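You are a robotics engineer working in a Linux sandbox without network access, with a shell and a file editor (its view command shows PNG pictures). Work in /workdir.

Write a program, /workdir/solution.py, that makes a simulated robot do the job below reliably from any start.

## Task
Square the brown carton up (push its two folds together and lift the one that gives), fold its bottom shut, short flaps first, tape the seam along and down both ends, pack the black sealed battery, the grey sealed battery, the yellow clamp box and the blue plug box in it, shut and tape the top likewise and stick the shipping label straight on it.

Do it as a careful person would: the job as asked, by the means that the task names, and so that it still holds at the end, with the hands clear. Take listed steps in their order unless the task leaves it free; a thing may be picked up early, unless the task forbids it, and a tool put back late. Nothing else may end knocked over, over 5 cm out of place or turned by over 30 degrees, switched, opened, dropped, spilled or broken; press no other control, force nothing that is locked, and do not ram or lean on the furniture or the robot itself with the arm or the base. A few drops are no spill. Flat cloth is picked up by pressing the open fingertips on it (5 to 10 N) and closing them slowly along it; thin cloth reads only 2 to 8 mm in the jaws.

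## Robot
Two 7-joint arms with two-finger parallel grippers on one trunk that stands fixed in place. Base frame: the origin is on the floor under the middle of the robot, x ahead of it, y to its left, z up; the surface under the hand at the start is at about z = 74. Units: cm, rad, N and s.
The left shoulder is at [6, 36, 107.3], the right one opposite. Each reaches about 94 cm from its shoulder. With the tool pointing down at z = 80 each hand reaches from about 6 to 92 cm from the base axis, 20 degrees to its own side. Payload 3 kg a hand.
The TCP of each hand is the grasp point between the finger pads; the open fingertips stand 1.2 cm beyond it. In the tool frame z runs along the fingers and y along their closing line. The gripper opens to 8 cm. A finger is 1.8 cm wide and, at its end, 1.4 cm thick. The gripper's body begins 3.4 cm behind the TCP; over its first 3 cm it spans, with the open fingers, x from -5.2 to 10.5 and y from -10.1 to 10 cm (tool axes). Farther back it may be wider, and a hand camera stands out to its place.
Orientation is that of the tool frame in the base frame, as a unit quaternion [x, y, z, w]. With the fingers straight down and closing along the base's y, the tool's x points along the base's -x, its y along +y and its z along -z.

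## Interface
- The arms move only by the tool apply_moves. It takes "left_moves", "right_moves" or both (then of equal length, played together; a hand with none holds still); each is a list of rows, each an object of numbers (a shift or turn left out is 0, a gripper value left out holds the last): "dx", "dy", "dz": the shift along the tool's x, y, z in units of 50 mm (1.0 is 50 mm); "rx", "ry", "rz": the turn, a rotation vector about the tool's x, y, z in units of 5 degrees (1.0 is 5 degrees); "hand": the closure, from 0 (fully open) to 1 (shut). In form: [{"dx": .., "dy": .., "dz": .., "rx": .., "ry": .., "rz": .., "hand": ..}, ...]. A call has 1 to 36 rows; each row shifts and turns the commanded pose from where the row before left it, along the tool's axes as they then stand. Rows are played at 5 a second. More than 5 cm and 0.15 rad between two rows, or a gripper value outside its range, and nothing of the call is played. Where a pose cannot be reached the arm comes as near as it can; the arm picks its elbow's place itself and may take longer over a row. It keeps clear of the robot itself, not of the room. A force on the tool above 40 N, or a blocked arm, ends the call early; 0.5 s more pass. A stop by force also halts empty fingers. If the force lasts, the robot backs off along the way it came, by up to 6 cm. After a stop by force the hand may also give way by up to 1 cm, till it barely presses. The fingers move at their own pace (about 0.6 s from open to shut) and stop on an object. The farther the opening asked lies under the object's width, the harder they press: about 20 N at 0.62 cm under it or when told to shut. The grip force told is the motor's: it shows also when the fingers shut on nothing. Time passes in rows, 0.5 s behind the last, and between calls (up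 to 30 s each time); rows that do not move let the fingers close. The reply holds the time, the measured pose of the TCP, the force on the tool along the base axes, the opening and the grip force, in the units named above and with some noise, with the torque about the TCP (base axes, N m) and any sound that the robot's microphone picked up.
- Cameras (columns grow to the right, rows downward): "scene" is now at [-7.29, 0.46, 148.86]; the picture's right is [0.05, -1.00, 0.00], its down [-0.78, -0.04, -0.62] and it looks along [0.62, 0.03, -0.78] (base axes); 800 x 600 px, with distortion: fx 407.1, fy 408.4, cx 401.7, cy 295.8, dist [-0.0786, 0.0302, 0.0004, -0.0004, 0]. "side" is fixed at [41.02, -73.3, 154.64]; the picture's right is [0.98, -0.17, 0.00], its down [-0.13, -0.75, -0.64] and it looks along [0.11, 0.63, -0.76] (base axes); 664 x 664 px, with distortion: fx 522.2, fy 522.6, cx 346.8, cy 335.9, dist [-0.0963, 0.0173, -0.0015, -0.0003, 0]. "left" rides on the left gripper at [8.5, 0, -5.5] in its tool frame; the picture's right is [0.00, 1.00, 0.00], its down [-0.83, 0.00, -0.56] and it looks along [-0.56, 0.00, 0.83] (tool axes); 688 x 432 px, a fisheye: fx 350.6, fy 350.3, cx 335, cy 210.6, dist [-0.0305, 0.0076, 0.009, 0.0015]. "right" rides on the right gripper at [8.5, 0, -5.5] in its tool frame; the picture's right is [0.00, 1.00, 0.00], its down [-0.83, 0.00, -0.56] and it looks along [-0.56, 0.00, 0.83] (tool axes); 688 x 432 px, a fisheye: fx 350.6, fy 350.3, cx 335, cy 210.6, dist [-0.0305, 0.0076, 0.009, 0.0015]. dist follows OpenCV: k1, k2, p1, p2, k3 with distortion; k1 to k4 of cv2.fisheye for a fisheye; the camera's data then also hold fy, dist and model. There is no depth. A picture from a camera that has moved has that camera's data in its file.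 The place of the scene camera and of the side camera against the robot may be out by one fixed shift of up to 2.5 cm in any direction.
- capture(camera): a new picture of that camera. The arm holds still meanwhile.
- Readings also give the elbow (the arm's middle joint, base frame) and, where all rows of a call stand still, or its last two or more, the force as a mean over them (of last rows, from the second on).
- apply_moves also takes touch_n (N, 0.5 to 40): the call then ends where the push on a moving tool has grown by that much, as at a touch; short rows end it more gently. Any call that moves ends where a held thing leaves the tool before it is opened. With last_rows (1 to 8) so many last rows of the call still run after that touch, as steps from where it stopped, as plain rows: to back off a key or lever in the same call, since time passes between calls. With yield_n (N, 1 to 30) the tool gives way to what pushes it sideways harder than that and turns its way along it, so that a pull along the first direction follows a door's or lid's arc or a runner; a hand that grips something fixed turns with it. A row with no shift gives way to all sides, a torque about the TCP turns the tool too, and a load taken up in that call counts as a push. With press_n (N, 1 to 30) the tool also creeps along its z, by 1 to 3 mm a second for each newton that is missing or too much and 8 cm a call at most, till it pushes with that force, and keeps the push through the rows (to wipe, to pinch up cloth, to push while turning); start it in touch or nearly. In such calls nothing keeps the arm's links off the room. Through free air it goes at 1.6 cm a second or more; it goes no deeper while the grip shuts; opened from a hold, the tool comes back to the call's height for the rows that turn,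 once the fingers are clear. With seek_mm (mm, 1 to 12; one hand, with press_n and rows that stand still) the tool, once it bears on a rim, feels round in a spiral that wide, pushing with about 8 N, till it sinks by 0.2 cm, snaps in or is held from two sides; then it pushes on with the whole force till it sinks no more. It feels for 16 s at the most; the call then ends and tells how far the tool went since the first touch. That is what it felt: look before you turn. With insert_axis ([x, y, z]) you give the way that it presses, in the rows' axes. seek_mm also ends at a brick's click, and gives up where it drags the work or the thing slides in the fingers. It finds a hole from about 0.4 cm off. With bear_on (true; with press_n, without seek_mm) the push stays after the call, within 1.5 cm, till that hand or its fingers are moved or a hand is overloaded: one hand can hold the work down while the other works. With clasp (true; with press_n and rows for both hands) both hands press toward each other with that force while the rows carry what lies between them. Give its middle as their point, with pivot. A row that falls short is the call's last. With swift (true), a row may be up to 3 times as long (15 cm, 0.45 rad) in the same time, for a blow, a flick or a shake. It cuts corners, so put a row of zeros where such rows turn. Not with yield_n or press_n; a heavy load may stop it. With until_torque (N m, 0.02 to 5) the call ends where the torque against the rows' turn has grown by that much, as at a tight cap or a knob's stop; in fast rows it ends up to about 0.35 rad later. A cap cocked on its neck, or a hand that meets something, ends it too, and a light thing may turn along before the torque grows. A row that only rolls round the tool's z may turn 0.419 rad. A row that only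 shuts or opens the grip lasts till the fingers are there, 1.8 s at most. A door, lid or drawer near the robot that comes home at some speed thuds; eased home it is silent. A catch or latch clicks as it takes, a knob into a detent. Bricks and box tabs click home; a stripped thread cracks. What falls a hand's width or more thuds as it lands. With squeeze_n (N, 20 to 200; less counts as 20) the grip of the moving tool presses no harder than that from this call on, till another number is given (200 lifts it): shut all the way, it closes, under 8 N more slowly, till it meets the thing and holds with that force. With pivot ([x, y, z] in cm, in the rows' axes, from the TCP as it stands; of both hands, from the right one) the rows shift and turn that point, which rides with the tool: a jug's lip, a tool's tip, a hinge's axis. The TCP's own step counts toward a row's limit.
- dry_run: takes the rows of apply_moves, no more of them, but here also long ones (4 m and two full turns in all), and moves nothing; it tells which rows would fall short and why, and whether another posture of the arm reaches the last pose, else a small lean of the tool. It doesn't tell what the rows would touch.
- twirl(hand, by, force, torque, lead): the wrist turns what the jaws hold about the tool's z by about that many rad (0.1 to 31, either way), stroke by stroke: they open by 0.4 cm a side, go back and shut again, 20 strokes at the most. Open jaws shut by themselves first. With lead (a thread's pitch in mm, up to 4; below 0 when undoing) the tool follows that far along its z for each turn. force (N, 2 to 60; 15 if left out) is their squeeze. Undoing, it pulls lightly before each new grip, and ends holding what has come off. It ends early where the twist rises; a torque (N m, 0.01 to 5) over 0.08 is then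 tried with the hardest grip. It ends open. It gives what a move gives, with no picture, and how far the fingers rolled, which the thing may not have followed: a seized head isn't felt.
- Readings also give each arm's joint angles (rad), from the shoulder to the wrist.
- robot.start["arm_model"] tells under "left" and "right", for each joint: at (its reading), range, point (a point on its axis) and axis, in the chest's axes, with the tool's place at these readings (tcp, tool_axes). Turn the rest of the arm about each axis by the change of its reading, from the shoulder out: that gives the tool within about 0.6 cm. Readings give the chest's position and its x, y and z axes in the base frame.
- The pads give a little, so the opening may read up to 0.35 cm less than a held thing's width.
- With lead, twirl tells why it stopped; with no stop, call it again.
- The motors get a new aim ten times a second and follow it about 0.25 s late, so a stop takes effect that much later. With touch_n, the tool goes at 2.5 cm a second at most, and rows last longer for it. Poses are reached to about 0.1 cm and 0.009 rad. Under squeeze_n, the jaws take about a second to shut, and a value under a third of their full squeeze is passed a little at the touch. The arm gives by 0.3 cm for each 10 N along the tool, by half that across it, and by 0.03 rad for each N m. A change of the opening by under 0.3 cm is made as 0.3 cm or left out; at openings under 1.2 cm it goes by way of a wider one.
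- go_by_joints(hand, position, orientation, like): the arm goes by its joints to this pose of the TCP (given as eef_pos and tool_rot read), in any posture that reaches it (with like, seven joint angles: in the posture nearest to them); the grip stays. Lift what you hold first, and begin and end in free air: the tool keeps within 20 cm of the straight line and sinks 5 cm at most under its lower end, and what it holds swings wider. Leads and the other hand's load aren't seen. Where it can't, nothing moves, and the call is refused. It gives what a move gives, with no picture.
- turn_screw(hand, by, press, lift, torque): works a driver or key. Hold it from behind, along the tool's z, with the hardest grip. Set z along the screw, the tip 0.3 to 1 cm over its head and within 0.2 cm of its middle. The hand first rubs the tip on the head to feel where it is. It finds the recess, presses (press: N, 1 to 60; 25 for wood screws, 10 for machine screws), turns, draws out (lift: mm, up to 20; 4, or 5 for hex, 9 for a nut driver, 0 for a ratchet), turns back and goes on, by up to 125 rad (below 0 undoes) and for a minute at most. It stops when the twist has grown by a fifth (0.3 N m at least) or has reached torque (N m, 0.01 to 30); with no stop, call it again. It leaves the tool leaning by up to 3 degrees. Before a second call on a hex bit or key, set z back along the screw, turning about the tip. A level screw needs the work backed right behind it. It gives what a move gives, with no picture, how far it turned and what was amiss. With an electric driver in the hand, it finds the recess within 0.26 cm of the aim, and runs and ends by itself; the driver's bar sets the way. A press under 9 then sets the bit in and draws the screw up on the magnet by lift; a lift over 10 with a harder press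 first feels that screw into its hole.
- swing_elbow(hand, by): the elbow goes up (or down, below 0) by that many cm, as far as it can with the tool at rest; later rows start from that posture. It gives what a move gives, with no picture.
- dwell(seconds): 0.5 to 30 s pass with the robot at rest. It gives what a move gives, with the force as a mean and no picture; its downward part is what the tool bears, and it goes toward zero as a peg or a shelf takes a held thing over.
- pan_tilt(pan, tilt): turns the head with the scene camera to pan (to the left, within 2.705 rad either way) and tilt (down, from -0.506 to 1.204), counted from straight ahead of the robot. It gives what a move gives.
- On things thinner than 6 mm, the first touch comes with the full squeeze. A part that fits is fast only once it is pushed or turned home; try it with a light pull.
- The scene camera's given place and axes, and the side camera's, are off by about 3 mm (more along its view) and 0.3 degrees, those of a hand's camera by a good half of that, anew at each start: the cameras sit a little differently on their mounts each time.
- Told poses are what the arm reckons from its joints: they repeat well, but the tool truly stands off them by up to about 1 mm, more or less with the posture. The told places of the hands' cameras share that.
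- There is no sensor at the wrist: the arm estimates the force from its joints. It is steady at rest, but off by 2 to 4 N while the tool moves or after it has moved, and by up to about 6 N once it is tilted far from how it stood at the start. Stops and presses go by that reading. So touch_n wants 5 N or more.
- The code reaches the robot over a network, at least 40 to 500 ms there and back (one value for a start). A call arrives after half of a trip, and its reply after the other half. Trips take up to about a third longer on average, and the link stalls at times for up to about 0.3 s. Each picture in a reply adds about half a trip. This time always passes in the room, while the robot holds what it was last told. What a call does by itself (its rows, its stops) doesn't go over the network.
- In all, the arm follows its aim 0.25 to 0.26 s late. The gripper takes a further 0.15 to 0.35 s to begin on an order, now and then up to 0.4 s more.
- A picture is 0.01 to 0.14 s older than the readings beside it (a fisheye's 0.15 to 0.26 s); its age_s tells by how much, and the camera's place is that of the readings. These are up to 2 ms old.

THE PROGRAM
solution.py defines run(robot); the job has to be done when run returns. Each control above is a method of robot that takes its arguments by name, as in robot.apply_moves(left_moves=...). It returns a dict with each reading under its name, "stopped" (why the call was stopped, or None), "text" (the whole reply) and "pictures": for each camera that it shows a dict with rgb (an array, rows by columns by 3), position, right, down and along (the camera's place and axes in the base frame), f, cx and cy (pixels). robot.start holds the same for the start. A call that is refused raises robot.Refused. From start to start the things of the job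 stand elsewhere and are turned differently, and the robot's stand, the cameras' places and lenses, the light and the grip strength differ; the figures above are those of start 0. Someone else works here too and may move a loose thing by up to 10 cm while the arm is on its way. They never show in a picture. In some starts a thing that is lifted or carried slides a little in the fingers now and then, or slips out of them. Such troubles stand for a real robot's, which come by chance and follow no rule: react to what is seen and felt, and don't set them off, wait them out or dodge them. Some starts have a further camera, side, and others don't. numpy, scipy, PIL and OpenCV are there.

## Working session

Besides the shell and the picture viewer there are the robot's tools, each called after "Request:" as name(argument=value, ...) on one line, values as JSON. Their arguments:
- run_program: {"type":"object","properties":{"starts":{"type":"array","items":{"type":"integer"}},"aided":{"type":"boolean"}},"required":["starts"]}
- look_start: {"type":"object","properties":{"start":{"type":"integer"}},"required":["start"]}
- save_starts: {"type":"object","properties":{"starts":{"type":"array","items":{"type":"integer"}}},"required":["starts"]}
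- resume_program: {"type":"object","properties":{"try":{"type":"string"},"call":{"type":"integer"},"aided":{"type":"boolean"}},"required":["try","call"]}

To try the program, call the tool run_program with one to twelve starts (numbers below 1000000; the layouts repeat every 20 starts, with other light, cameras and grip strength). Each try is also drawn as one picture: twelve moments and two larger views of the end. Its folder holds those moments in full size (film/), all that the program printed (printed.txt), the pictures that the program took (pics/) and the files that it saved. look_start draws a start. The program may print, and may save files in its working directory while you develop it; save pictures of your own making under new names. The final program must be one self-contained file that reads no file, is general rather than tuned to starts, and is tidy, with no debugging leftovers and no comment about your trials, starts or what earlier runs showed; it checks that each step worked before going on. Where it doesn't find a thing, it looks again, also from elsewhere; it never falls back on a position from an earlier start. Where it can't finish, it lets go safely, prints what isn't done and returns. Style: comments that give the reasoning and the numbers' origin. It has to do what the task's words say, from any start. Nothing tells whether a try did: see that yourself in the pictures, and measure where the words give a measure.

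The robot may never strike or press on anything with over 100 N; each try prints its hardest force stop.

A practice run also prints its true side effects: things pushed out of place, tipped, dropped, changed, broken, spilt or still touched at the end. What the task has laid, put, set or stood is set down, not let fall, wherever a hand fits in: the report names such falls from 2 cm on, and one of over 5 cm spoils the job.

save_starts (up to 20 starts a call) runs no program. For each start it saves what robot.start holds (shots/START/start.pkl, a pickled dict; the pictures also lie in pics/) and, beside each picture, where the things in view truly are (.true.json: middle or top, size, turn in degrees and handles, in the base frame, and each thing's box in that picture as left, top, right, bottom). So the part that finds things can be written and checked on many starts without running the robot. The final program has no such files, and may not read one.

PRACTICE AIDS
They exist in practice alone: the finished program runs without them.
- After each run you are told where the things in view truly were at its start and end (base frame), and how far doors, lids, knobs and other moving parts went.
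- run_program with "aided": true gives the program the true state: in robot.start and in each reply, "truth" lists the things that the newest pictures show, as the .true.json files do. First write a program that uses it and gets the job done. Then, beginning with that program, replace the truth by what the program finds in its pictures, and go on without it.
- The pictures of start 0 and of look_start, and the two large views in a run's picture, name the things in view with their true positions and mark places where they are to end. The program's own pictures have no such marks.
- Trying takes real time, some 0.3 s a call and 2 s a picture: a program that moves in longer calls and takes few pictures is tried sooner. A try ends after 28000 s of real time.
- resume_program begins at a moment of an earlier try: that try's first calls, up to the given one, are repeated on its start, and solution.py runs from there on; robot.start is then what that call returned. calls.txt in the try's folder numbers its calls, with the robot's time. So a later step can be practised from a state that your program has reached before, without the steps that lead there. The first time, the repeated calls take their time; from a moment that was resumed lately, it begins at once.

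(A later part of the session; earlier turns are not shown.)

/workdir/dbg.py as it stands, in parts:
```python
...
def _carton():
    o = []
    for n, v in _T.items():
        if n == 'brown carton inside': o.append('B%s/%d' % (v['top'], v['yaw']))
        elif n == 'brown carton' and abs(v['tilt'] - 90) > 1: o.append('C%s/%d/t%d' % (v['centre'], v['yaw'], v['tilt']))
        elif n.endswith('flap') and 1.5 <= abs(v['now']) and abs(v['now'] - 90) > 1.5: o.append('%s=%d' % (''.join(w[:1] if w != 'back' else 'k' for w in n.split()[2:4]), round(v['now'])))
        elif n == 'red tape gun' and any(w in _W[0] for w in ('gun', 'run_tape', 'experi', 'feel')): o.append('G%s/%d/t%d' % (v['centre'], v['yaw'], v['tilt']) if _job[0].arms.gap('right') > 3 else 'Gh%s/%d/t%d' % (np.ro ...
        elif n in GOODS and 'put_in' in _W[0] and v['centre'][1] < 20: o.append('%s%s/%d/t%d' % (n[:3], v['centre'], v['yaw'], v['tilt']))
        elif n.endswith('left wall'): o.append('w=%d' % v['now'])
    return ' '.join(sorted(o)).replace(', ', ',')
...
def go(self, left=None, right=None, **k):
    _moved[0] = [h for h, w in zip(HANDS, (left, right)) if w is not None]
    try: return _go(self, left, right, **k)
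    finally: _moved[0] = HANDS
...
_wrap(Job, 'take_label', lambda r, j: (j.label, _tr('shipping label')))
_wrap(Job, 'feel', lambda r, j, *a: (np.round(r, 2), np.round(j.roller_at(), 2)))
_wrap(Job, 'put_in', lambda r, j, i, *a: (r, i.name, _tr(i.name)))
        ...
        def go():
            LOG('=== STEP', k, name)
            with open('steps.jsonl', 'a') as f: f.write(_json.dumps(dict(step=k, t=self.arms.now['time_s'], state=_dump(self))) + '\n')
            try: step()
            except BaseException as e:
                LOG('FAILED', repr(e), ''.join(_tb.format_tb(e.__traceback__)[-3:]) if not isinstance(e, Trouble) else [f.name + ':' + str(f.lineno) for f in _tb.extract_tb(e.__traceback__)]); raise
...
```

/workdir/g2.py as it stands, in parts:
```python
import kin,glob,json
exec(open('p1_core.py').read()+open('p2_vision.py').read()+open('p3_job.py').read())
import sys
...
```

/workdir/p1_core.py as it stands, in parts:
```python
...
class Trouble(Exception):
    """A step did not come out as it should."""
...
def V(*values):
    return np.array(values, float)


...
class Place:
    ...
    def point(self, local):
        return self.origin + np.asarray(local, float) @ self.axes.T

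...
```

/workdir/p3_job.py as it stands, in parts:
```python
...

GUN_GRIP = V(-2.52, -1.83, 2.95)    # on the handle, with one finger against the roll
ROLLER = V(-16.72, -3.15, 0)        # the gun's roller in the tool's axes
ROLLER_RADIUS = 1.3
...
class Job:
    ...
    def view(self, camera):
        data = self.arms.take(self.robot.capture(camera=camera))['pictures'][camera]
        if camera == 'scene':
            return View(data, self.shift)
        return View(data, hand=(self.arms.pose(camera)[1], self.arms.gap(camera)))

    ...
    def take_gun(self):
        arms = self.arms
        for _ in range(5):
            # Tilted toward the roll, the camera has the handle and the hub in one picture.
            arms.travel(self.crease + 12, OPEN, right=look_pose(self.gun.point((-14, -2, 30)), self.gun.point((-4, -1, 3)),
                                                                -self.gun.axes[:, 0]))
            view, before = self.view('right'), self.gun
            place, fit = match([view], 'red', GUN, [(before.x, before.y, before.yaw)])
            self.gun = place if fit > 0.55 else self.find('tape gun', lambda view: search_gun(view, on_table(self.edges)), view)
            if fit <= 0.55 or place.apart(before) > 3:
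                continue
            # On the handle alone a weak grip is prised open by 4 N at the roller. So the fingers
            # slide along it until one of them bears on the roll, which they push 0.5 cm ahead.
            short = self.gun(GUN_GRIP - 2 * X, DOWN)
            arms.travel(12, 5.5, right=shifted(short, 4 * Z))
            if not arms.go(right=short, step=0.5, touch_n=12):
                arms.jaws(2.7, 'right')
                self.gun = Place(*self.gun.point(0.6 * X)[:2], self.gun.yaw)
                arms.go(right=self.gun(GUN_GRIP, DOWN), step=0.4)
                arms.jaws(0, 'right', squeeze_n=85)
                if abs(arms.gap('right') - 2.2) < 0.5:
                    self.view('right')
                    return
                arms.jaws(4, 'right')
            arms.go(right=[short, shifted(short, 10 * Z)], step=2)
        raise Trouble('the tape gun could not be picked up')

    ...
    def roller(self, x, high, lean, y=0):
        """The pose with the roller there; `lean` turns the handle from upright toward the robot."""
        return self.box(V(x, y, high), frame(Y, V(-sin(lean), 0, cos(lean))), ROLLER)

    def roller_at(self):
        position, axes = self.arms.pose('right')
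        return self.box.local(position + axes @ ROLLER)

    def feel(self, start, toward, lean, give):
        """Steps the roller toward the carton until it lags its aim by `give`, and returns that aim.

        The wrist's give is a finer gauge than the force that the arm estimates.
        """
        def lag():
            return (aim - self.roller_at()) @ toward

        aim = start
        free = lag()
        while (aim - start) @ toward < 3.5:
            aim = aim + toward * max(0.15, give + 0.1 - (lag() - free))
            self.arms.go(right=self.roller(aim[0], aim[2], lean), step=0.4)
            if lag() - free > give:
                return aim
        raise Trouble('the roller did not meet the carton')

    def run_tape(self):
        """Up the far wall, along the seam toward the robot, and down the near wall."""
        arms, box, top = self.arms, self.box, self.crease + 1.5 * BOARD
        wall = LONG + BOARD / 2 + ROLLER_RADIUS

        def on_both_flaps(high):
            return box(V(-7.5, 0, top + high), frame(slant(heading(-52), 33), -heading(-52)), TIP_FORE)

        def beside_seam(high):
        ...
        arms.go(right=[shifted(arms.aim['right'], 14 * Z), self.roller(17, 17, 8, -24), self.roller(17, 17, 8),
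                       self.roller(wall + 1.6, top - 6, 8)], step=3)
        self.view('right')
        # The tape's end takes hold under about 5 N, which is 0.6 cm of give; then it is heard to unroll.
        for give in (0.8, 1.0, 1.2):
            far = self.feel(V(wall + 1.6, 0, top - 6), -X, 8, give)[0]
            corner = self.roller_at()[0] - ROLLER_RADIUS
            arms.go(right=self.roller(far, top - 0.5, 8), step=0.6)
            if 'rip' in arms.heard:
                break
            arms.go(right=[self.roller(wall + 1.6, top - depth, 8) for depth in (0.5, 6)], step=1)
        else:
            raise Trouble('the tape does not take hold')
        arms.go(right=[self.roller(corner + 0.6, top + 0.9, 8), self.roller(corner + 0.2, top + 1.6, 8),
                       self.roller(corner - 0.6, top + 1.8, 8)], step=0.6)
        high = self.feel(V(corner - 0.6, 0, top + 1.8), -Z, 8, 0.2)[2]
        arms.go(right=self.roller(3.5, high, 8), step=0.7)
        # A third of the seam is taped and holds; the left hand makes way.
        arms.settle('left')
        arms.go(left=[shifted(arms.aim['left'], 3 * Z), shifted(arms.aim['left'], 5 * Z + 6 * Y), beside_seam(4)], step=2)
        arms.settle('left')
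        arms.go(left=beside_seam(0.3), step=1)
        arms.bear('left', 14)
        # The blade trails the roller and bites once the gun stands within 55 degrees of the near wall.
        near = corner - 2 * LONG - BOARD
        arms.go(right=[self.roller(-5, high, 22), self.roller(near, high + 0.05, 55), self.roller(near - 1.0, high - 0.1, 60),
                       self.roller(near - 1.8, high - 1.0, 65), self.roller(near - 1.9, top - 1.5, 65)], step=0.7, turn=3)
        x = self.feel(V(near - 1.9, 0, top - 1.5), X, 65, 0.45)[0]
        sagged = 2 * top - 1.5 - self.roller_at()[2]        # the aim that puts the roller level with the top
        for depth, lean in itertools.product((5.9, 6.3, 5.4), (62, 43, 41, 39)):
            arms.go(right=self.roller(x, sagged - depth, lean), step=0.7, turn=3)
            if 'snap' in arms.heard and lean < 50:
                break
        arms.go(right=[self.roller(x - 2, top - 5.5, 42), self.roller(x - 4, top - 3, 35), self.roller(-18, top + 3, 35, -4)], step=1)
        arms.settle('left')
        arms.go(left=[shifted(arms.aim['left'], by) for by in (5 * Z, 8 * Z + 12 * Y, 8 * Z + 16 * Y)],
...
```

View /workdir/v/a.png

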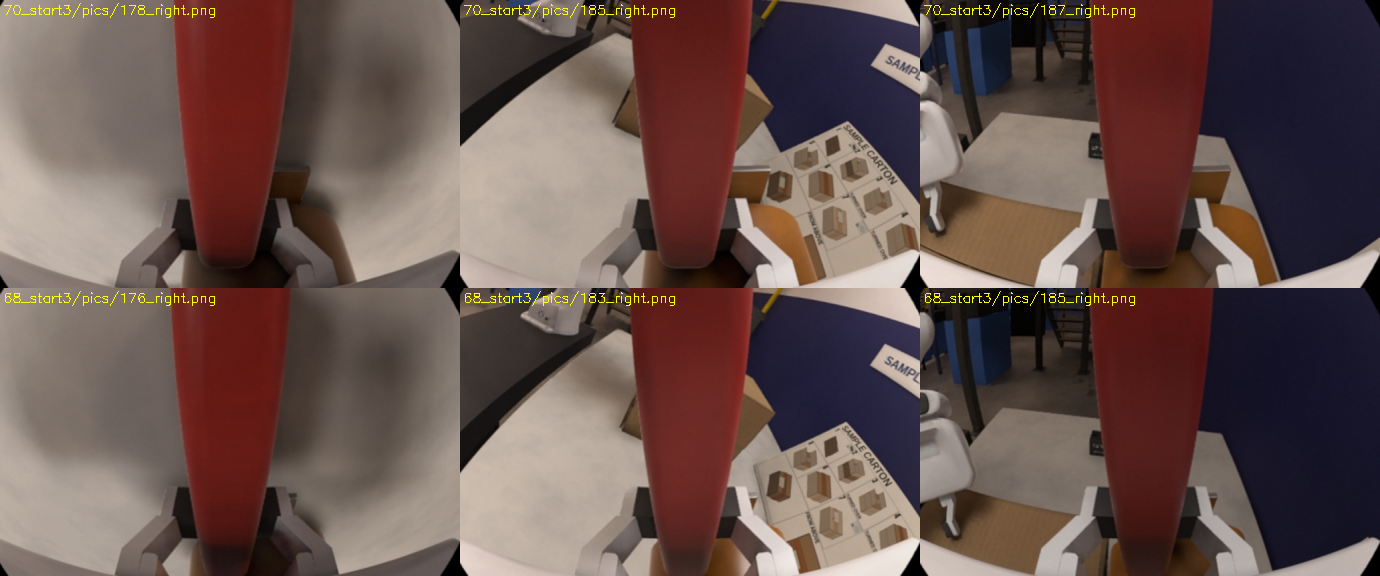

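```bash
cd /workdir && python3 - <<'E'
s=open('p3_job.py').read()
s=s.replace("GUN_GRIP = V(-2.52, -1.83, 2.95)    #","GUN_GRIP = V(-2.8, -1.83, 2.95)     #").replace("ROLLER = V(-16.72, -3.15, 0) ","ROLLER = V(-17.0, -3.15, 0)  ")
s=s.replace("self.gun.point(0.6 * X)[:2]","self.gun.point(0.8 * X)[:2]").replace("which they push 0.5 cm ahead","which they push 0.8 cm ahead")
a=s.index("    def feel("); b=s.index("    def run_tape(")
s=s[:a]+'''    def feel(self, start, toward, lean, give, most):
        """Steps the roller toward the carton until it lags its aim by `give`, or has gone `most`.

        The wrist's give is a finer gauge than the force that the arm estimates. A weak grip is
        prised open before the wrist gives that much; it then presses as hard as it can.
        Returns the last aim, and whether the give was reached.
        """
        def lag():
            return (aim - self.roller_at()) @ toward

        aim, gone = start, 0.0
        free = lag()
        while gone < most and lag() - free < give:
            gone = min(most, gone + max(0.2, give + 0.1 - (lag() - free)))
            aim = start + gone * toward
            self.arms.go(right=self.roller(aim[0], aim[2], lean), step=0.4)
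        return aim, lag() - free >= give

    def touch(self, start, toward, give):
        aim, met = self.feel(start, toward, 8, give, 3.5)
        if not met:
            raise Trouble('the roller did not meet the carton')
        return aim

'''+s[b:]
a=s.index("        self.view('right')\n        # The tape's end takes hold"); b=s.index("            if 'rip' in arms.heard:")
s=s[:a]+'''        touching = self.touch(V(wall + 1.6, 0, top - 6), -X, 0.25)
        corner = self.roller_at()[0] - ROLLER_RADIUS
        # The tape's end takes hold under 5 N, at 0.1 cm of give a newton; then it is heard to unroll.
        for give, most in ((0.42, 2.2), (0.6, 2.7), (0.8, 3.2)):
            arms.go(right=self.roller(touching[0], top - 6, 8), step=0.5)
            far = self.feel(touching, -X, 8, give, most)[0][0]
            arms.go(right=self.roller(far, top - 0.5, 8), step=0.6)
'''+s[b:]
s=s.replace("high = self.feel(V(corner - 0.6, 0, top + 1.8), -Z, 8, 0.2)[2]","high = self.touch(V(corner - 0.6, 0, top + 1.8), -Z, 0.2)[2]")
s=s.replace("x = self.feel(V(near - 1.9, 0, top - 1.5), X, 65, 0.45)[0]","x = self.feel(V(near - 1.9, 0, top - 1.5), X, 65, 0.35, 1.7)[0][0]")
open('p3_job.py','w').write(s)
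s=open('dbg.py').read()
s=s.replace("V(2.52, -1.83, 0)","V(2.8, -1.83, 0)").replace("lambda r, j, *a: (np.round(r, 2), np.round(j.roller_at(), 2))","lambda r, j, *a: (np.round(r[0], 2), r[1], np.round(j.roller_at(), 2))")
open('dbg.py','w').write(s)
E
./mk last=4 064_start3 4
```

```text
try 064_start3 call 132
```

Request:
resume_program(try="064_start3", call=132, aided=true)

```text
start 3: the program ran to its end; ended at 481 s after 72 calls; force stops 0; side effects: none; picture: runs/071_start3/film.png
truly, at the start (base frame, cm): brown carton middle [39.1, 5.9, 74.2], turned -95.0 degrees; black sealed battery middle [68.8, 19.3, 76.9], turned -55.0 degrees; brown carton inside top [34.7, 6.2, 82.8], turned -95.0 degrees; grey sealed battery middle [32.9, 28.0, 76.9], turned -74.0 degrees; yellow clamp box middle [42.6, 33.9, 76.0], turned -144.0 degrees; blue plug box middle [55.4, 25.1, 76.2], turned -166.0 degrees; shipping label middle [61.1, -36.6, 81.5], turned -86.0 degrees; carton leaflet middle [85.9, -13.5, 87.3], turned -93.0 degrees; brown carton back top flap middle [47.0, -11.9, 75.2], turned to 0.0 degrees (shut 90.0, open 0.0); brown carton right top flap middle [46.3, -15.4, 74.5], turned to -0.0 degrees (shut 90.0, open 0.0); label feeder middle [63.7, -36.4, 77.7], turned -86.0 degrees; brown carton front top flap middle [48.5, 5.0, 74.2], turned to 0.0 degrees (shut 90.0, open 0.0); brown carton back wall middle [37.7, -11.1, 75.2], turned to 178.0 degrees (shut 90.0, open 0.0); brown carton right wall middle [37.4, -14.6, 74.5], turned to 2.0 degrees (shut 90.0, open 0.0); brown carton left top flap middle [48.4, 8.6, 74.9], turned to 0.0 degrees (shut 90.0, open 0.0); brown carton left wall middle [39.5, 9.4, 74.9], turned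 to 2.0 degrees (shut 90.0, open 0.0)
truly, at the end (base frame, cm): brown carton middle [52.8, 15.5, 87.6], turned -180.0 degrees; black sealed battery middle [62.1, 49.0, 76.9], turned 0.0 degrees; brown carton inside top [52.8, 6.8, 92.1], turned -180.0 degrees; grey sealed battery middle [70.0, 44.6, 76.9], turned -90.0 degrees; yellow clamp box middle [71.0, 33.9, 76.0], turned 90.0 degrees; blue plug box middle [76.0, 27.1, 76.2], turned -180.0 degrees; shipping label middle [61.1, -36.6, 81.5], turned -86.0 degrees; red tape gun middle [40.2, -40.6, 76.9], turned 35.0 degrees; brown carton front bottom flap middle [52.8, 11.2, 92.7], turned to 90.3 degrees (shut 90.0, open 0.0); label feeder middle [63.7, -36.4, 77.7], turned -86.0 degrees; brown carton right bottom flap middle [44.8, 6.7, 92.3], turned to 90.0 degrees (shut 90.0, open 0.0); brown carton right wall middle [40.5, 6.8, 87.6], turned to 88.9 degrees (shut 90.0, open 0.0); brown carton front top flap middle [52.8, 15.6, 78.3], turned to -1.1 degrees (shut 90.0, open 0.0); brown carton left bottom flap middle [60.5, 6.9, 92.3], turned to 90.0 degrees (shut 90.0, open 0.0); brown carton back bottom flap middle [52.5, 2.4, 92.7], turned to 90.1 degrees (shut 90.0, open 0.0)
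truly, parts that move: brown carton back top flap turns from 90 (shut) to 0 (open) degrees: 0 at the start, 0 to 2.8 on the way, 1.5 at the end; brown carton right top flap turns from 90 (shut) to 0 (open) degrees: -0 at the start, -0 to -0 on the way, 0 at the end; brown carton front top flap turns from 90 (shut) to 0 (open) degrees: 0 at the start, -2.6 to 1.9 on the way, -1.1 at the end; brown carton back wall turns from 90 (shut) to 0 (open) degrees: 178 at the start, 91 to 178 on the way, 91.1 at the end; brown carton right wall turns from 90 (shut) to 0 (open) degrees: 2 at the start, 2 to 89 on the way, 88.9 at the end; brown carton left top flap turns from 90 (shut) to 0 (open) degrees: 0 at the start, 0 to 0.2 on the way, 0.2 at the end; brown carton left wall turns from 90 (shut) to 0 (open) degrees: 2 at the start, 2 to 89 on the way, 88.9 at the end; brown carton front bottom flap turns from 90 (shut) to 0 (open) degrees: 52.9 at the start, 52.9 to 90.3 on the way, 90.3 at the end
```

```bash
cd /workdir && cat > lq <<'E'
#!/bin/bash
W=260 /workdir/lg $1 | sed -E 's/ [fkrl][bt]=-?[0-9]+//g; s/L\[4[12]\.[0-9],4[12][^R]*//; s/B\[[^ ]* //; s/ J\[[^ ]*//; s/ +$//' | cut -c1-${2:-130}
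E
chmod +x lq; ./lq 071 | sed -n '/run_tape.*PIC/,$p'
```

```text
 368.7 run_tape:704 PIC ['right']
 375.1 run_tape:705 R[67.3,7.1,104.0] F[2,-0,-5] g2.2/23N Gh[0.0,-0.1,-0.1]/-1/t90 w=89
 376.0 feel:680 R[67.0,7.1,104.0] F[1,0,-5] g2.2/23N Gh[0.0,-0.2,-0.1]/-1/t90 w=89
 376.9 feel:680 R[66.9,7.1,104.0] F[3,-1,-4] g2.2/24N Gh[-0.0,-0.1,-0.1]/-2/t90 w=89
       > feel (array([14.67,  0.  , 12.82]), np.True_, array([14.94, -0.07, 12.77]))
 377.8 run_tape:711 R[66.9,7.1,104.0] F[3,-1,-4] g2.2/23N Gh[-0.0,-0.1,-0.1]/-1/t90 w=89
 378.9 feel:680 R[66.5,7.1,104.1] F[4,-2,-4] g2.2/24N Gh[0.0,-0.1,-0.0]/0/t90 w=89
 379.8 feel:680 R[66.2,7.1,104.0] F[4,-2,-5] g2.2/24N Gh[0.0,0.0,-0.0]/2/t90 w=89
 380.7 feel:680 R[65.9,7.1,104.0] F[4,-3,-5] g2.2/23N Gh[0.0,0.1,-0.0]/3/t91 w=89
 381.6 feel:680 R[65.6,7.1,104.0] F[4,-2,-4] g2.3/23N Gh[-0.0,0.0,0.1]/5/t91 w=89
 382.5 feel:680 R[65.4,7.0,104.0] F[5,-2,-6] g2.3/24N Gh[-0.0,0.1,-0.0]/6/t92 w=89
 383.4 feel:680 R[65.3,7.0,104.0] F[6,-1,-6] g2.3/24N Gh[0.0,0.1,0.1]/7/t92 w=89
 384.3 feel:680 R[65.1,6.9,104.1] F[8,-2,-5] g2.4/24N Gh[-0.0,0.2,0.1]/8/t92 w=89
 385.2 feel:680 R[64.9,7.0,104.1] F[8,-2,-5] g2.4/23N Gh[0.1,0.2,0.1]/8/t93 w=89
       > feel (array([12.47,  0.  , 12.82]), np.False_, array([13.17, -0.24, 12.79]))
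 387.9 run_tape:713 R[64.8,7.0,109.5] F[6,-1,-5] g2.4/23N Gh[0.1,0.2,0.1]/10/t93 rip, rip
 390.2 run_tape:719 R[65.2,7.1,111.7] F[1,-1,-5] g2.2/23N Gh[-0.3,-0.1,0.1]/17/t92
 391.1 feel:680 R[65.2,7.1,111.6] F[2,-0,-1] g2.2/23N  rip
 392.0 feel:680 R[65.2,7.2,111.6] F[1,0,4] g2.2/23N Gh[-0.4,-0.2,0.1]/16/t92
       > feel (array([13.04,  0.  , 20.12]), np.True_, array([ 1.297e+01, -1.000e-02,  2.033e+01]))
 395.5 run_tape:722 R[55.8,7.2,111.6] F[2,-2,8] g2.2/23N Gh[-0.3,-0.2,0.1]/17/t93 rip, rip
 398.4 run_tape:725 L[49.5,13.5,97.8] F[-1,-1,1] g8.0 Gh[-0.3,-0.2,0.1]/18/t93 w=88
 400.0 run_tape:727 L[49.4,13.4,94.6] F[1,0,1] g8.0
 401.7 run_tape:728 L[49.4,13.0,94.3] F[-4,3,15] g8.0 Gh[-0.3,-0.1,0.1]/14/t92 w=88
 409.6 run_tape:731 R[32.1,7.2,107.7] F[0,-0,-0] g2.3/24N Gh[-0.1,-0.0,0.0]/2/t91 w=88 rip, rip, rip, rip
 413.7 run_tape:731 R[24.4,7.2,101.2] F[0,-1,-4] g2.2/24N Gh[-0.2,-0.1,-0.0]/1/t90 w=88 rip
 414.8 feel:680 R[24.9,7.2,101.3] F[-0,0,-4] g2.2/23N Gh[-0.3,-0.1,-0.0]/1/t90 w=88
 415.9 feel:680 R[25.2,7.3,101.2] F[-3,-1,-6] g2.2/23N Gh[-0.3,-0.1,0.0]/1/t90 w=88 rip
 416.8 feel:680 R[25.4,7.3,101.2] F[-5,0,-5] g2.2/24N Gh[-0.2,-0.2,-0.0]/1/t90 w=88
 417.7 feel:680 R[25.6,7.3,101.2] F[-5,0,-5] g2.2/23N Gh[-0.3,-0.2,-0.1]/1/t90 w=88
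 418.6 feel:680 R[25.8,7.3,101.2] F[-4,-0,-4] g2.3/24N Gh[-0.3,-0.3,-0.0]/1/t90 w=88
 419.5 feel:680 R[26.0,7.2,101.2] F[-5,0,-4] g2.3/23N Gh[-0.4,-0.4,-0.0]/1/t90 w=88
       > feel (array([-11.25,   0.  ,  17.32]), np.False_, array([-11.54,   0.13,  16.93]))
 421.2 run_tape:736 R[26.5,7.2,97.9] F[-4,-0,-5] g2.3/24N Gh[-0.3,-0.4,-0.0]/0/t90 w=88 rip
 423.8 run_tape:736 R[30.8,7.2,101.9] F[-5,1,-3] g2.3/24N Gh[-0.4,-0.4,-0.0]/0/t90 w=88
 424.6 run_tape:736 R[31.1,7.3,102.2] F[-7,1,-2] g2.3/24N Gh[-0.4,-0.4,-0.1]/0/t90 w=88
 425.5 run_tape:736 R[31.6,7.3,102.6] F[-8,-0,0] g2.3/24N Gh[-0.4,-0.4,-0.1]/-1/t90 w=88
 428.4 run_tape:736 R[26.7,7.2,97.6] F[1,-1,-4] g2.4/23N Gh[-0.4,-0.5,-0.1]/0/t90 w=88
 430.9 run_tape:736 R[30.7,7.3,101.4] F[-7,-2,-2] g2.3/24N Gh[-0.4,-0.4,-0.1]/-1/t90 w=88
 431.8 run_tape:736 R[31.1,7.3,101.8] F[-10,-2,1] g2.3/23N
 432.8 run_tape:736 R[31.6,7.3,102.2] F[-11,-0,3] g2.4/23N Gh[-0.3,-0.5,-0.1]/-1/t90 w=88
 435.5 run_tape:736 R[26.6,7.2,98.4] F[-0,-0,-5] g2.4/23N
 438.1 run_tape:736 R[30.9,7.2,102.3] F[0,0,-6] g2.4/24N Gh[-0.4,-0.5,-0.1]/-1/t89 w=88
 439.0 run_tape:736 R[31.4,7.2,102.6] F[0,-1,-4] g2.4/23N Gh[-0.4,-0.5,-0.1]/-2/t89 w=88
 439.9 run_tape:736 R[31.9,7.2,102.9] F[-2,-0,-4] g2.4/23N
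 443.6 run_tape:739 R[26.3,3.2,111.4] F[0,-1,-4] g2.3/23N Gh[-0.4,-0.4,-0.1]/-1/t89 w=88 snap
 447.3 run_tape:741 L[49.4,28.6,101.7] F[1,0,-0] g8.0 R[62.2,-16.9,109.0] F[-1,-2,-5] g2.2/24N Gh[-0.3,-0.1,-0.1]/-4/t89 w=88
 450.2 return_gun:651 R[45.4,-33.1,94.9] F[-0,-1,-4] g2.2/23N Gh[-0.3,-0.1,-0.1]/-1/t90 w=88
 458.1 return_gun:652 R[38.7,-43.7,77.3] F[-0,1,-7] g2.2/24N Gh[-0.3,-0.1,-0.1]/46/t2 w=88
 459.2 return_gun:652 R[38.7,-43.7,77.3] F[0,0,-6] g2.2/23N Gh[-0.3,-0.1,-0.0]/35/t2 w=88
 460.6 return_gun:653 R[38.7,-43.8,76.8] F[1,1,-3] g2.2/24N Gh[-0.2,-0.1,-0.1]/35/t0 w=88
 462.7 return_gun:654 L[49.4,28.6,101.7] F[1,-0,0] g8.0 R[38.7,-43.8,76.8] F[0,2,-2] g3.6 G[40.2,-40.6,76.9]/35/t0 w=88
 464.6 return_gun:655 R[37.7,-44.5,88.7] F[-0,1,-2] g3.6
 468.1 park:83 R[42.0,-41.9,109.8] F[-0,2,-2] g8.0
 470.9 watch:89 L[44.5,24.7,114.4] F[2,-1,0] g8.0 R[44.4,-10.5,114.4] F[-1,-1,-1] g8.0 w=88
 470.9 watch:91 PIC ['left']
 470.9 watch:91 PIC ['right']
       > refine [52.6  6.7  0.2  0.9 84.7 85.  90.  90. ] fit 0.89
       > see_box ((52.6, 6.7, 0.2 deg), array([85., 85., 90., 90.]), 'w=88')
 475.4 taped:748 L[68.7,9.9,102.8] F[0,-0,0] g8.0 R[36.7,3.7,102.8] F[-0,1,-3] g8.0 w=88
 475.4 taped:750 PIC ['left']
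 475.4 taped:750 PIC ['right']
# tape [1. 1. 1. 1.]
 481.1 park:83 R[42.0,-42.0,110.0] F[0,-1,-3] g8.0
```

```bash
cd /workdir && ls && wc -l p1_core.py p2_vision.py p3_job.py dbg.py && cat mk && cat p1_core.py
```

```text
aid.py
base.py
cam.py
camlib.py
col.py
cv.py
dbg.py
e1.py
e10.py
e11.py
e12.py
e13.py
e2.py
e3.py
e4.py
e5.py
e6.py
e7.py
e8.py
e9.py
g1.py
g2.py
k1.py
k2.py
k3.py
k4.py
k5.py
kin.py
ld.py
lg
lq
mk
mont.py
p1_core.py
p2_vision.py
p3_job.py
pics
runs
rv.py
shots
solution.py
start0
sv.py
t1.py
t10.py
t2.py
t3.py
t4.py
t5.py
t6.py
t7.py
t8.py
t9.py
v
vt.py
x1.py
  270 p1_core.py
  491 p2_vision.py
  900 p3_job.py
  101 dbg.py
 1762 total
#!/usr/bin/env python3
"""mk [final] | mk [last=N] [run step]"""
import sys,json,glob
a=sys.argv[1:]; src=''.join(open('/workdir/'+f).read() for f in ('p1_core.py','p2_vision.py','p3_job.py'))
if a!=['final']:
    last=99; res=None
    ex=open('/workdir/'+a.pop(0)[2:]).read() if a and a[0].startswith('x=') else ''
    if a and a[0].startswith('last='): last=int(a.pop(0)[5:])
    if a:
        d=glob.glob('/workdir/runs/'+a[0]+'*')[0]; res=[r for r in map(json.loads,open(d+'/steps.jsonl')) if r['step']==int(a[1])][0]
        c=[l.split() for l in open(d+'/calls.txt') if l[0].isdigit()]
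        print('try',d.split('/')[-1],'call',[l[0] for l in c if float(l[1])<=res['t']+.051 and l[3]!='dry_run'][-1])
    src+=open('/workdir/dbg.py').read()+'RESUME = %r\nLAST = %d\n'%(res,last)
    if ex: src+=ex+'\ndef run(robot):\n    j=Job(robot); _job[0]=j; vars(j).update(_load(RESUME["state"])); experiment(j,j.arms)\n'
compile(src,'s','exec'); open('/workdir/solution.py','w').write(src)
"""Erects a flat carton, packs it, tapes it shut and labels it, with two arms.

Lengths are in cm, forces in N and angles in degrees unless said otherwise. A pose is a pair
(position, rotation matrix) of a hand's TCP in the base frame. The sizes of the carton, the
goods, the tape gun and the label are those of the things themselves; where they stand is taken
from pictures alone.
"""
import itertools
import math

import cv2
import numpy as np
from scipy.spatial.transform import Rotation

X, Y, Z = np.eye(3)
HANDS = ('left', 'right')
SIDE = {'left': 1, 'right': -1}
TABLE = 74.0                        # height of the table's top
OPEN = 8.0                          # widest opening of the jaws


class Trouble(Exception):
    """A step did not come out as it should."""


# ------------------------------------------------------------------------------ geometry

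def V(*values):
    return np.array(values, float)


def sin(deg):
    return math.sin(math.radians(deg))


def cos(deg):
    return math.cos(math.radians(deg))


def unit(v):
    return np.asarray(v, float) / np.linalg.norm(v)


def wrap(deg, period=360.0):
    return (deg + period / 2) % period - period / 2


def heading(deg):
    return V(cos(deg), sin(deg), 0)


def bearing(v):
    return math.degrees(math.atan2(v[1], v[0]))


def rot(axis, deg):
    return Rotation.from_rotvec(unit(axis) * math.radians(deg)).as_matrix()


def angle_between(a, b):
    return math.degrees(Rotation.from_matrix(a.T @ b).magnitude())


def frame(z, x):
    """The axes whose z is `z` and whose x lies as near to `x` as it can."""
    z = unit(z)
    x = unit(x - z * (x @ z))
    return np.column_stack([x, np.cross(z, x), z])


def slant(toward, deg):
    """The direction that leaves the straight way down by `deg` toward a level direction."""
    return toward * sin(deg) - Z * cos(deg)


DOWN = frame(-Z, -X)
# The middle of the fingertips' end and its two corners, in the tool's axes.
TIP, TIP_FORE, TIP_AFT = V(0, 0, 1.2), V(0.9, 0, 1.2), V(-0.9, 0, 1.2)


def put(point, axes, part):
    """The pose that brings `part` of the hand to `point`."""
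    return point - axes @ part, axes


def shifted(pose, by):
    return pose[0] + by, pose[1]


def backed(pose, by):
    return shifted(pose, -by * pose[1][:, 2])


def rolled(hand, deg):
    """Fingers down, and the camera turned outward from the robot's side by `deg`.

    The last joint allows about -90 to 190.
    """
    return frame(-Z, heading(180 - SIDE[hand] * deg))


def swing_and_roll(hand, axes):
    """Splits an orientation into its slant (a rotation vector) and its outward roll."""
    about = np.cross(-Z, axes[:, 2])
    swing = about / (np.linalg.norm(about) + 1e-9) * math.acos(np.clip(-axes[2, 2], -1, 1))
    x = Rotation.from_rotvec(-swing).apply(axes[:, 0].copy())
    return swing, 60 + wrap(SIDE[hand] * (180 - bearing(x)) - 60)


def way_over(hand, start, goal, height):
    """Up to that height over the table, across and down; the wrist rolls the way it can."""
    up, over = (V(p[0], p[1], max(p[2], TABLE + height)) for p in (start[0], goal[0]))
    (swing, roll), (swing_to, roll_to) = (swing_and_roll(hand, pose[1]) for pose in (start, goal))
    halfway = Rotation.from_rotvec((swing + swing_to) / 2).as_matrix() @ rolled(hand, (roll + roll_to) / 2)
    return [(up, start[1]), ((up + over) / 2, halfway), (over, goal[1]), goal]


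class Place:
    """A frame that stands on the table; calling it turns a pose in that frame into a base pose."""

    def __init__(self, x, y, yaw):
        self.x, self.y, self.yaw = x, y, yaw
        self.origin, self.axes = V(x, y, TABLE), rot(Z, yaw)

    def __call__(self, point, axes, part=V(0, 0, 0)):
        return put(self.point(point), self.axes @ axes, part)

    def point(self, local):
        return self.origin + np.asarray(local, float) @ self.axes.T

    def local(self, point):
        return (np.asarray(point, float) - self.origin) @ self.axes

    def apart(self, other):
        return math.hypot(self.x - other.x, self.y - other.y)

    def __repr__(self):
        return '(%.1f, %.1f, %.1f deg)' % (self.x, self.y, self.yaw)


# ------------------------------------------------------------------------------ moving

class Arms:
    """Turns poses into the relative rows of apply_moves, and keeps the newest readings."""

    def __init__(self, robot):
        self.robot = robot
        self.now = dict(robot.start)
        self.aim = {hand: self.pose(hand) for hand in HANDS}
        self.asked = {hand: self.gap(hand) for hand in HANDS}
        self.heard = ''

    def pose(self, hand):
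        return (V(*self.now[hand + '_eef_pos']),
                Rotation.from_quat(self.now[hand + '_tool_rot']).as_matrix())

    def force(self, hand):
        return V(*self.now[hand + '_force'])

    def torque(self, hand):
        return V(*self.now[hand + '_wrist_torque'])

    def gap(self, hand):
        return self.now[hand + '_finger_gap']

    def take(self, reply):
        self.now.update(reply)
        self.heard += ' ' + str(reply.get('heard') or '')
        return reply

    def settle(self, *hands):
        """After a stop or a press the robot goes on from where the hand is, not from its aim.

        A turn of under 1.5 degrees is only the wrist's give, and the robot's own aim has none.
        """
        for hand in hands:
            (position, axes), aimed = self.pose(hand), self.aim[hand][1]
            self.aim[hand] = position, aimed if angle_between(axes, aimed) < 1.5 else axes

    @staticmethod
    def rows(start, path):
        (p, axes), rows = start, []
        for q, turned, gap in path:
            shift = axes.T @ (q - p) / 5.0
            turn = np.degrees(Rotation.from_matrix(axes.T @ turned).as_rotvec()) / 5.0
            row = dict(zip(('dx', 'dy', 'dz', 'rx', 'ry', 'rz'), map(float, [*shift, *turn])))
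            if gap is not None:
                row['hand'] = float(np.clip(1 - gap / OPEN, 0, 1))
            rows.append(row)
            p, axes = q, turned
        return rows

    def paths(self, ways, step, turn, gap):
        """Cuts the ways into rows of at most `step` cm and `turn` degrees, the hands in time."""
        last = {hand: self.aim[hand] for hand in ways}
        paths = {hand: [] for hand in ways}
        for k in range(max(map(len, ways.values()))):
            goals = {hand: way[min(k, len(way) - 1)] for hand, way in ways.items()}
            count = max(max(1, math.ceil(np.linalg.norm(goal[0] - last[hand][0]) / step),
                            math.ceil(angle_between(goal[1], last[hand][1]) / turn))
                        for hand, goal in goals.items())
            for hand, goal in goals.items():
                p, axes = last[hand]
                about = Rotation.from_matrix(axes.T @ goal[1]).as_rotvec()
                for part in np.arange(1, count + 1) / count:
                    paths[hand].append((p + (goal[0] - p) * part,
                                        axes @ Rotation.from_rotvec(about * part).as_matrix(),
                                        goal[2] if len(goal) > 2 else gap))
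                last[hand] = goal[:2]
        return paths

    def go(self, left=None, right=None, step=4.5, turn=8.0, gap=None, may_stop=False, **options):
        """Moves one hand or both through poses (each may carry an opening as a third entry).

        Returns why it stopped early, if that is allowed or asked for with touch_n.
        """
        ways = {hand: way if isinstance(way, list) else [way]
                for hand, way in zip(HANDS, (left, right)) if way is not None}
        paths = self.paths(ways, step, turn, gap)
        self.heard = ''
        for first in range(0, len(next(iter(paths.values()))), 36):
            parts = {hand: path[first:first + 36] for hand, path in paths.items()}
            moves = {hand + '_moves': self.rows(self.aim[hand], part) for hand, part in parts.items()}
            reply = self.take(self.robot.apply_moves(**moves, **options))
            for hand, part in parts.items():
                self.aim[hand] = part[-1][:2]
                if part[-1][2] is not None:
                    self.asked[hand] = part[-1][2]
            short = [key for key in reply if 'out of reach' in key]
            stopped = reply.get('stopped') or (short and '%s %s' % (short[0], reply[short[0]]))
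            if stopped or 'press_n' in options:
                self.settle(*ways)
            if stopped:
                if may_stop or ('touch_n' in options and not short):
                    return stopped
                raise Trouble(stopped)
        return None

    def one(self, hand, way, **options):
        return self.go(**{hand: way}, **options)

    def travel(self, height, gap=None, may_stop=False, **goals):
        self.go(**{hand: way_over(hand, self.aim[hand], goal, height) for hand, goal in goals.items()},
                gap=gap, may_stop=may_stop)
        self.settle(*goals)

    def unwind(self, hand, pose):
        """Takes the pose with the elbow up: long moves leave the joints wound toward their stops."""
        like = V(0, -0.6, 0, 2.55, 0, 1.2, -0.8)
        if np.abs(V(*self.now[hand + '_joint angles']) - like).max() > 0.6:
            self.take(self.robot.go_by_joints(hand=hand, position=pose[0].tolist(), like=like.tolist(),
                                              orientation=Rotation.from_matrix(pose[1]).as_quat().tolist()))
            self.aim[hand] = pose
            self.settle(hand)

    def reaches(self, hand, way):
        rows = self.rows(self.aim[hand], [(*pose, None) for pose in way])
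        return not any('fall short' in key for key in self.robot.dry_run(**{hand + '_moves': rows}))

    def jaws(self, gap, *hands, **options):
        self.take(self.robot.apply_moves(**{hand + '_moves': [dict(hand=float(1 - gap / OPEN))]
                                            for hand in hands}, **options))
        self.asked.update({hand: gap for hand in hands})

    def bear(self, hand, newtons, rows=5):
        """Presses along the fingers and keeps the push while the other hand works."""
        self.one(hand, [self.aim[hand]] * rows, press_n=newtons, bear_on=True)

    def wait(self, seconds):
        self.take(self.robot.dwell(seconds=seconds))
```

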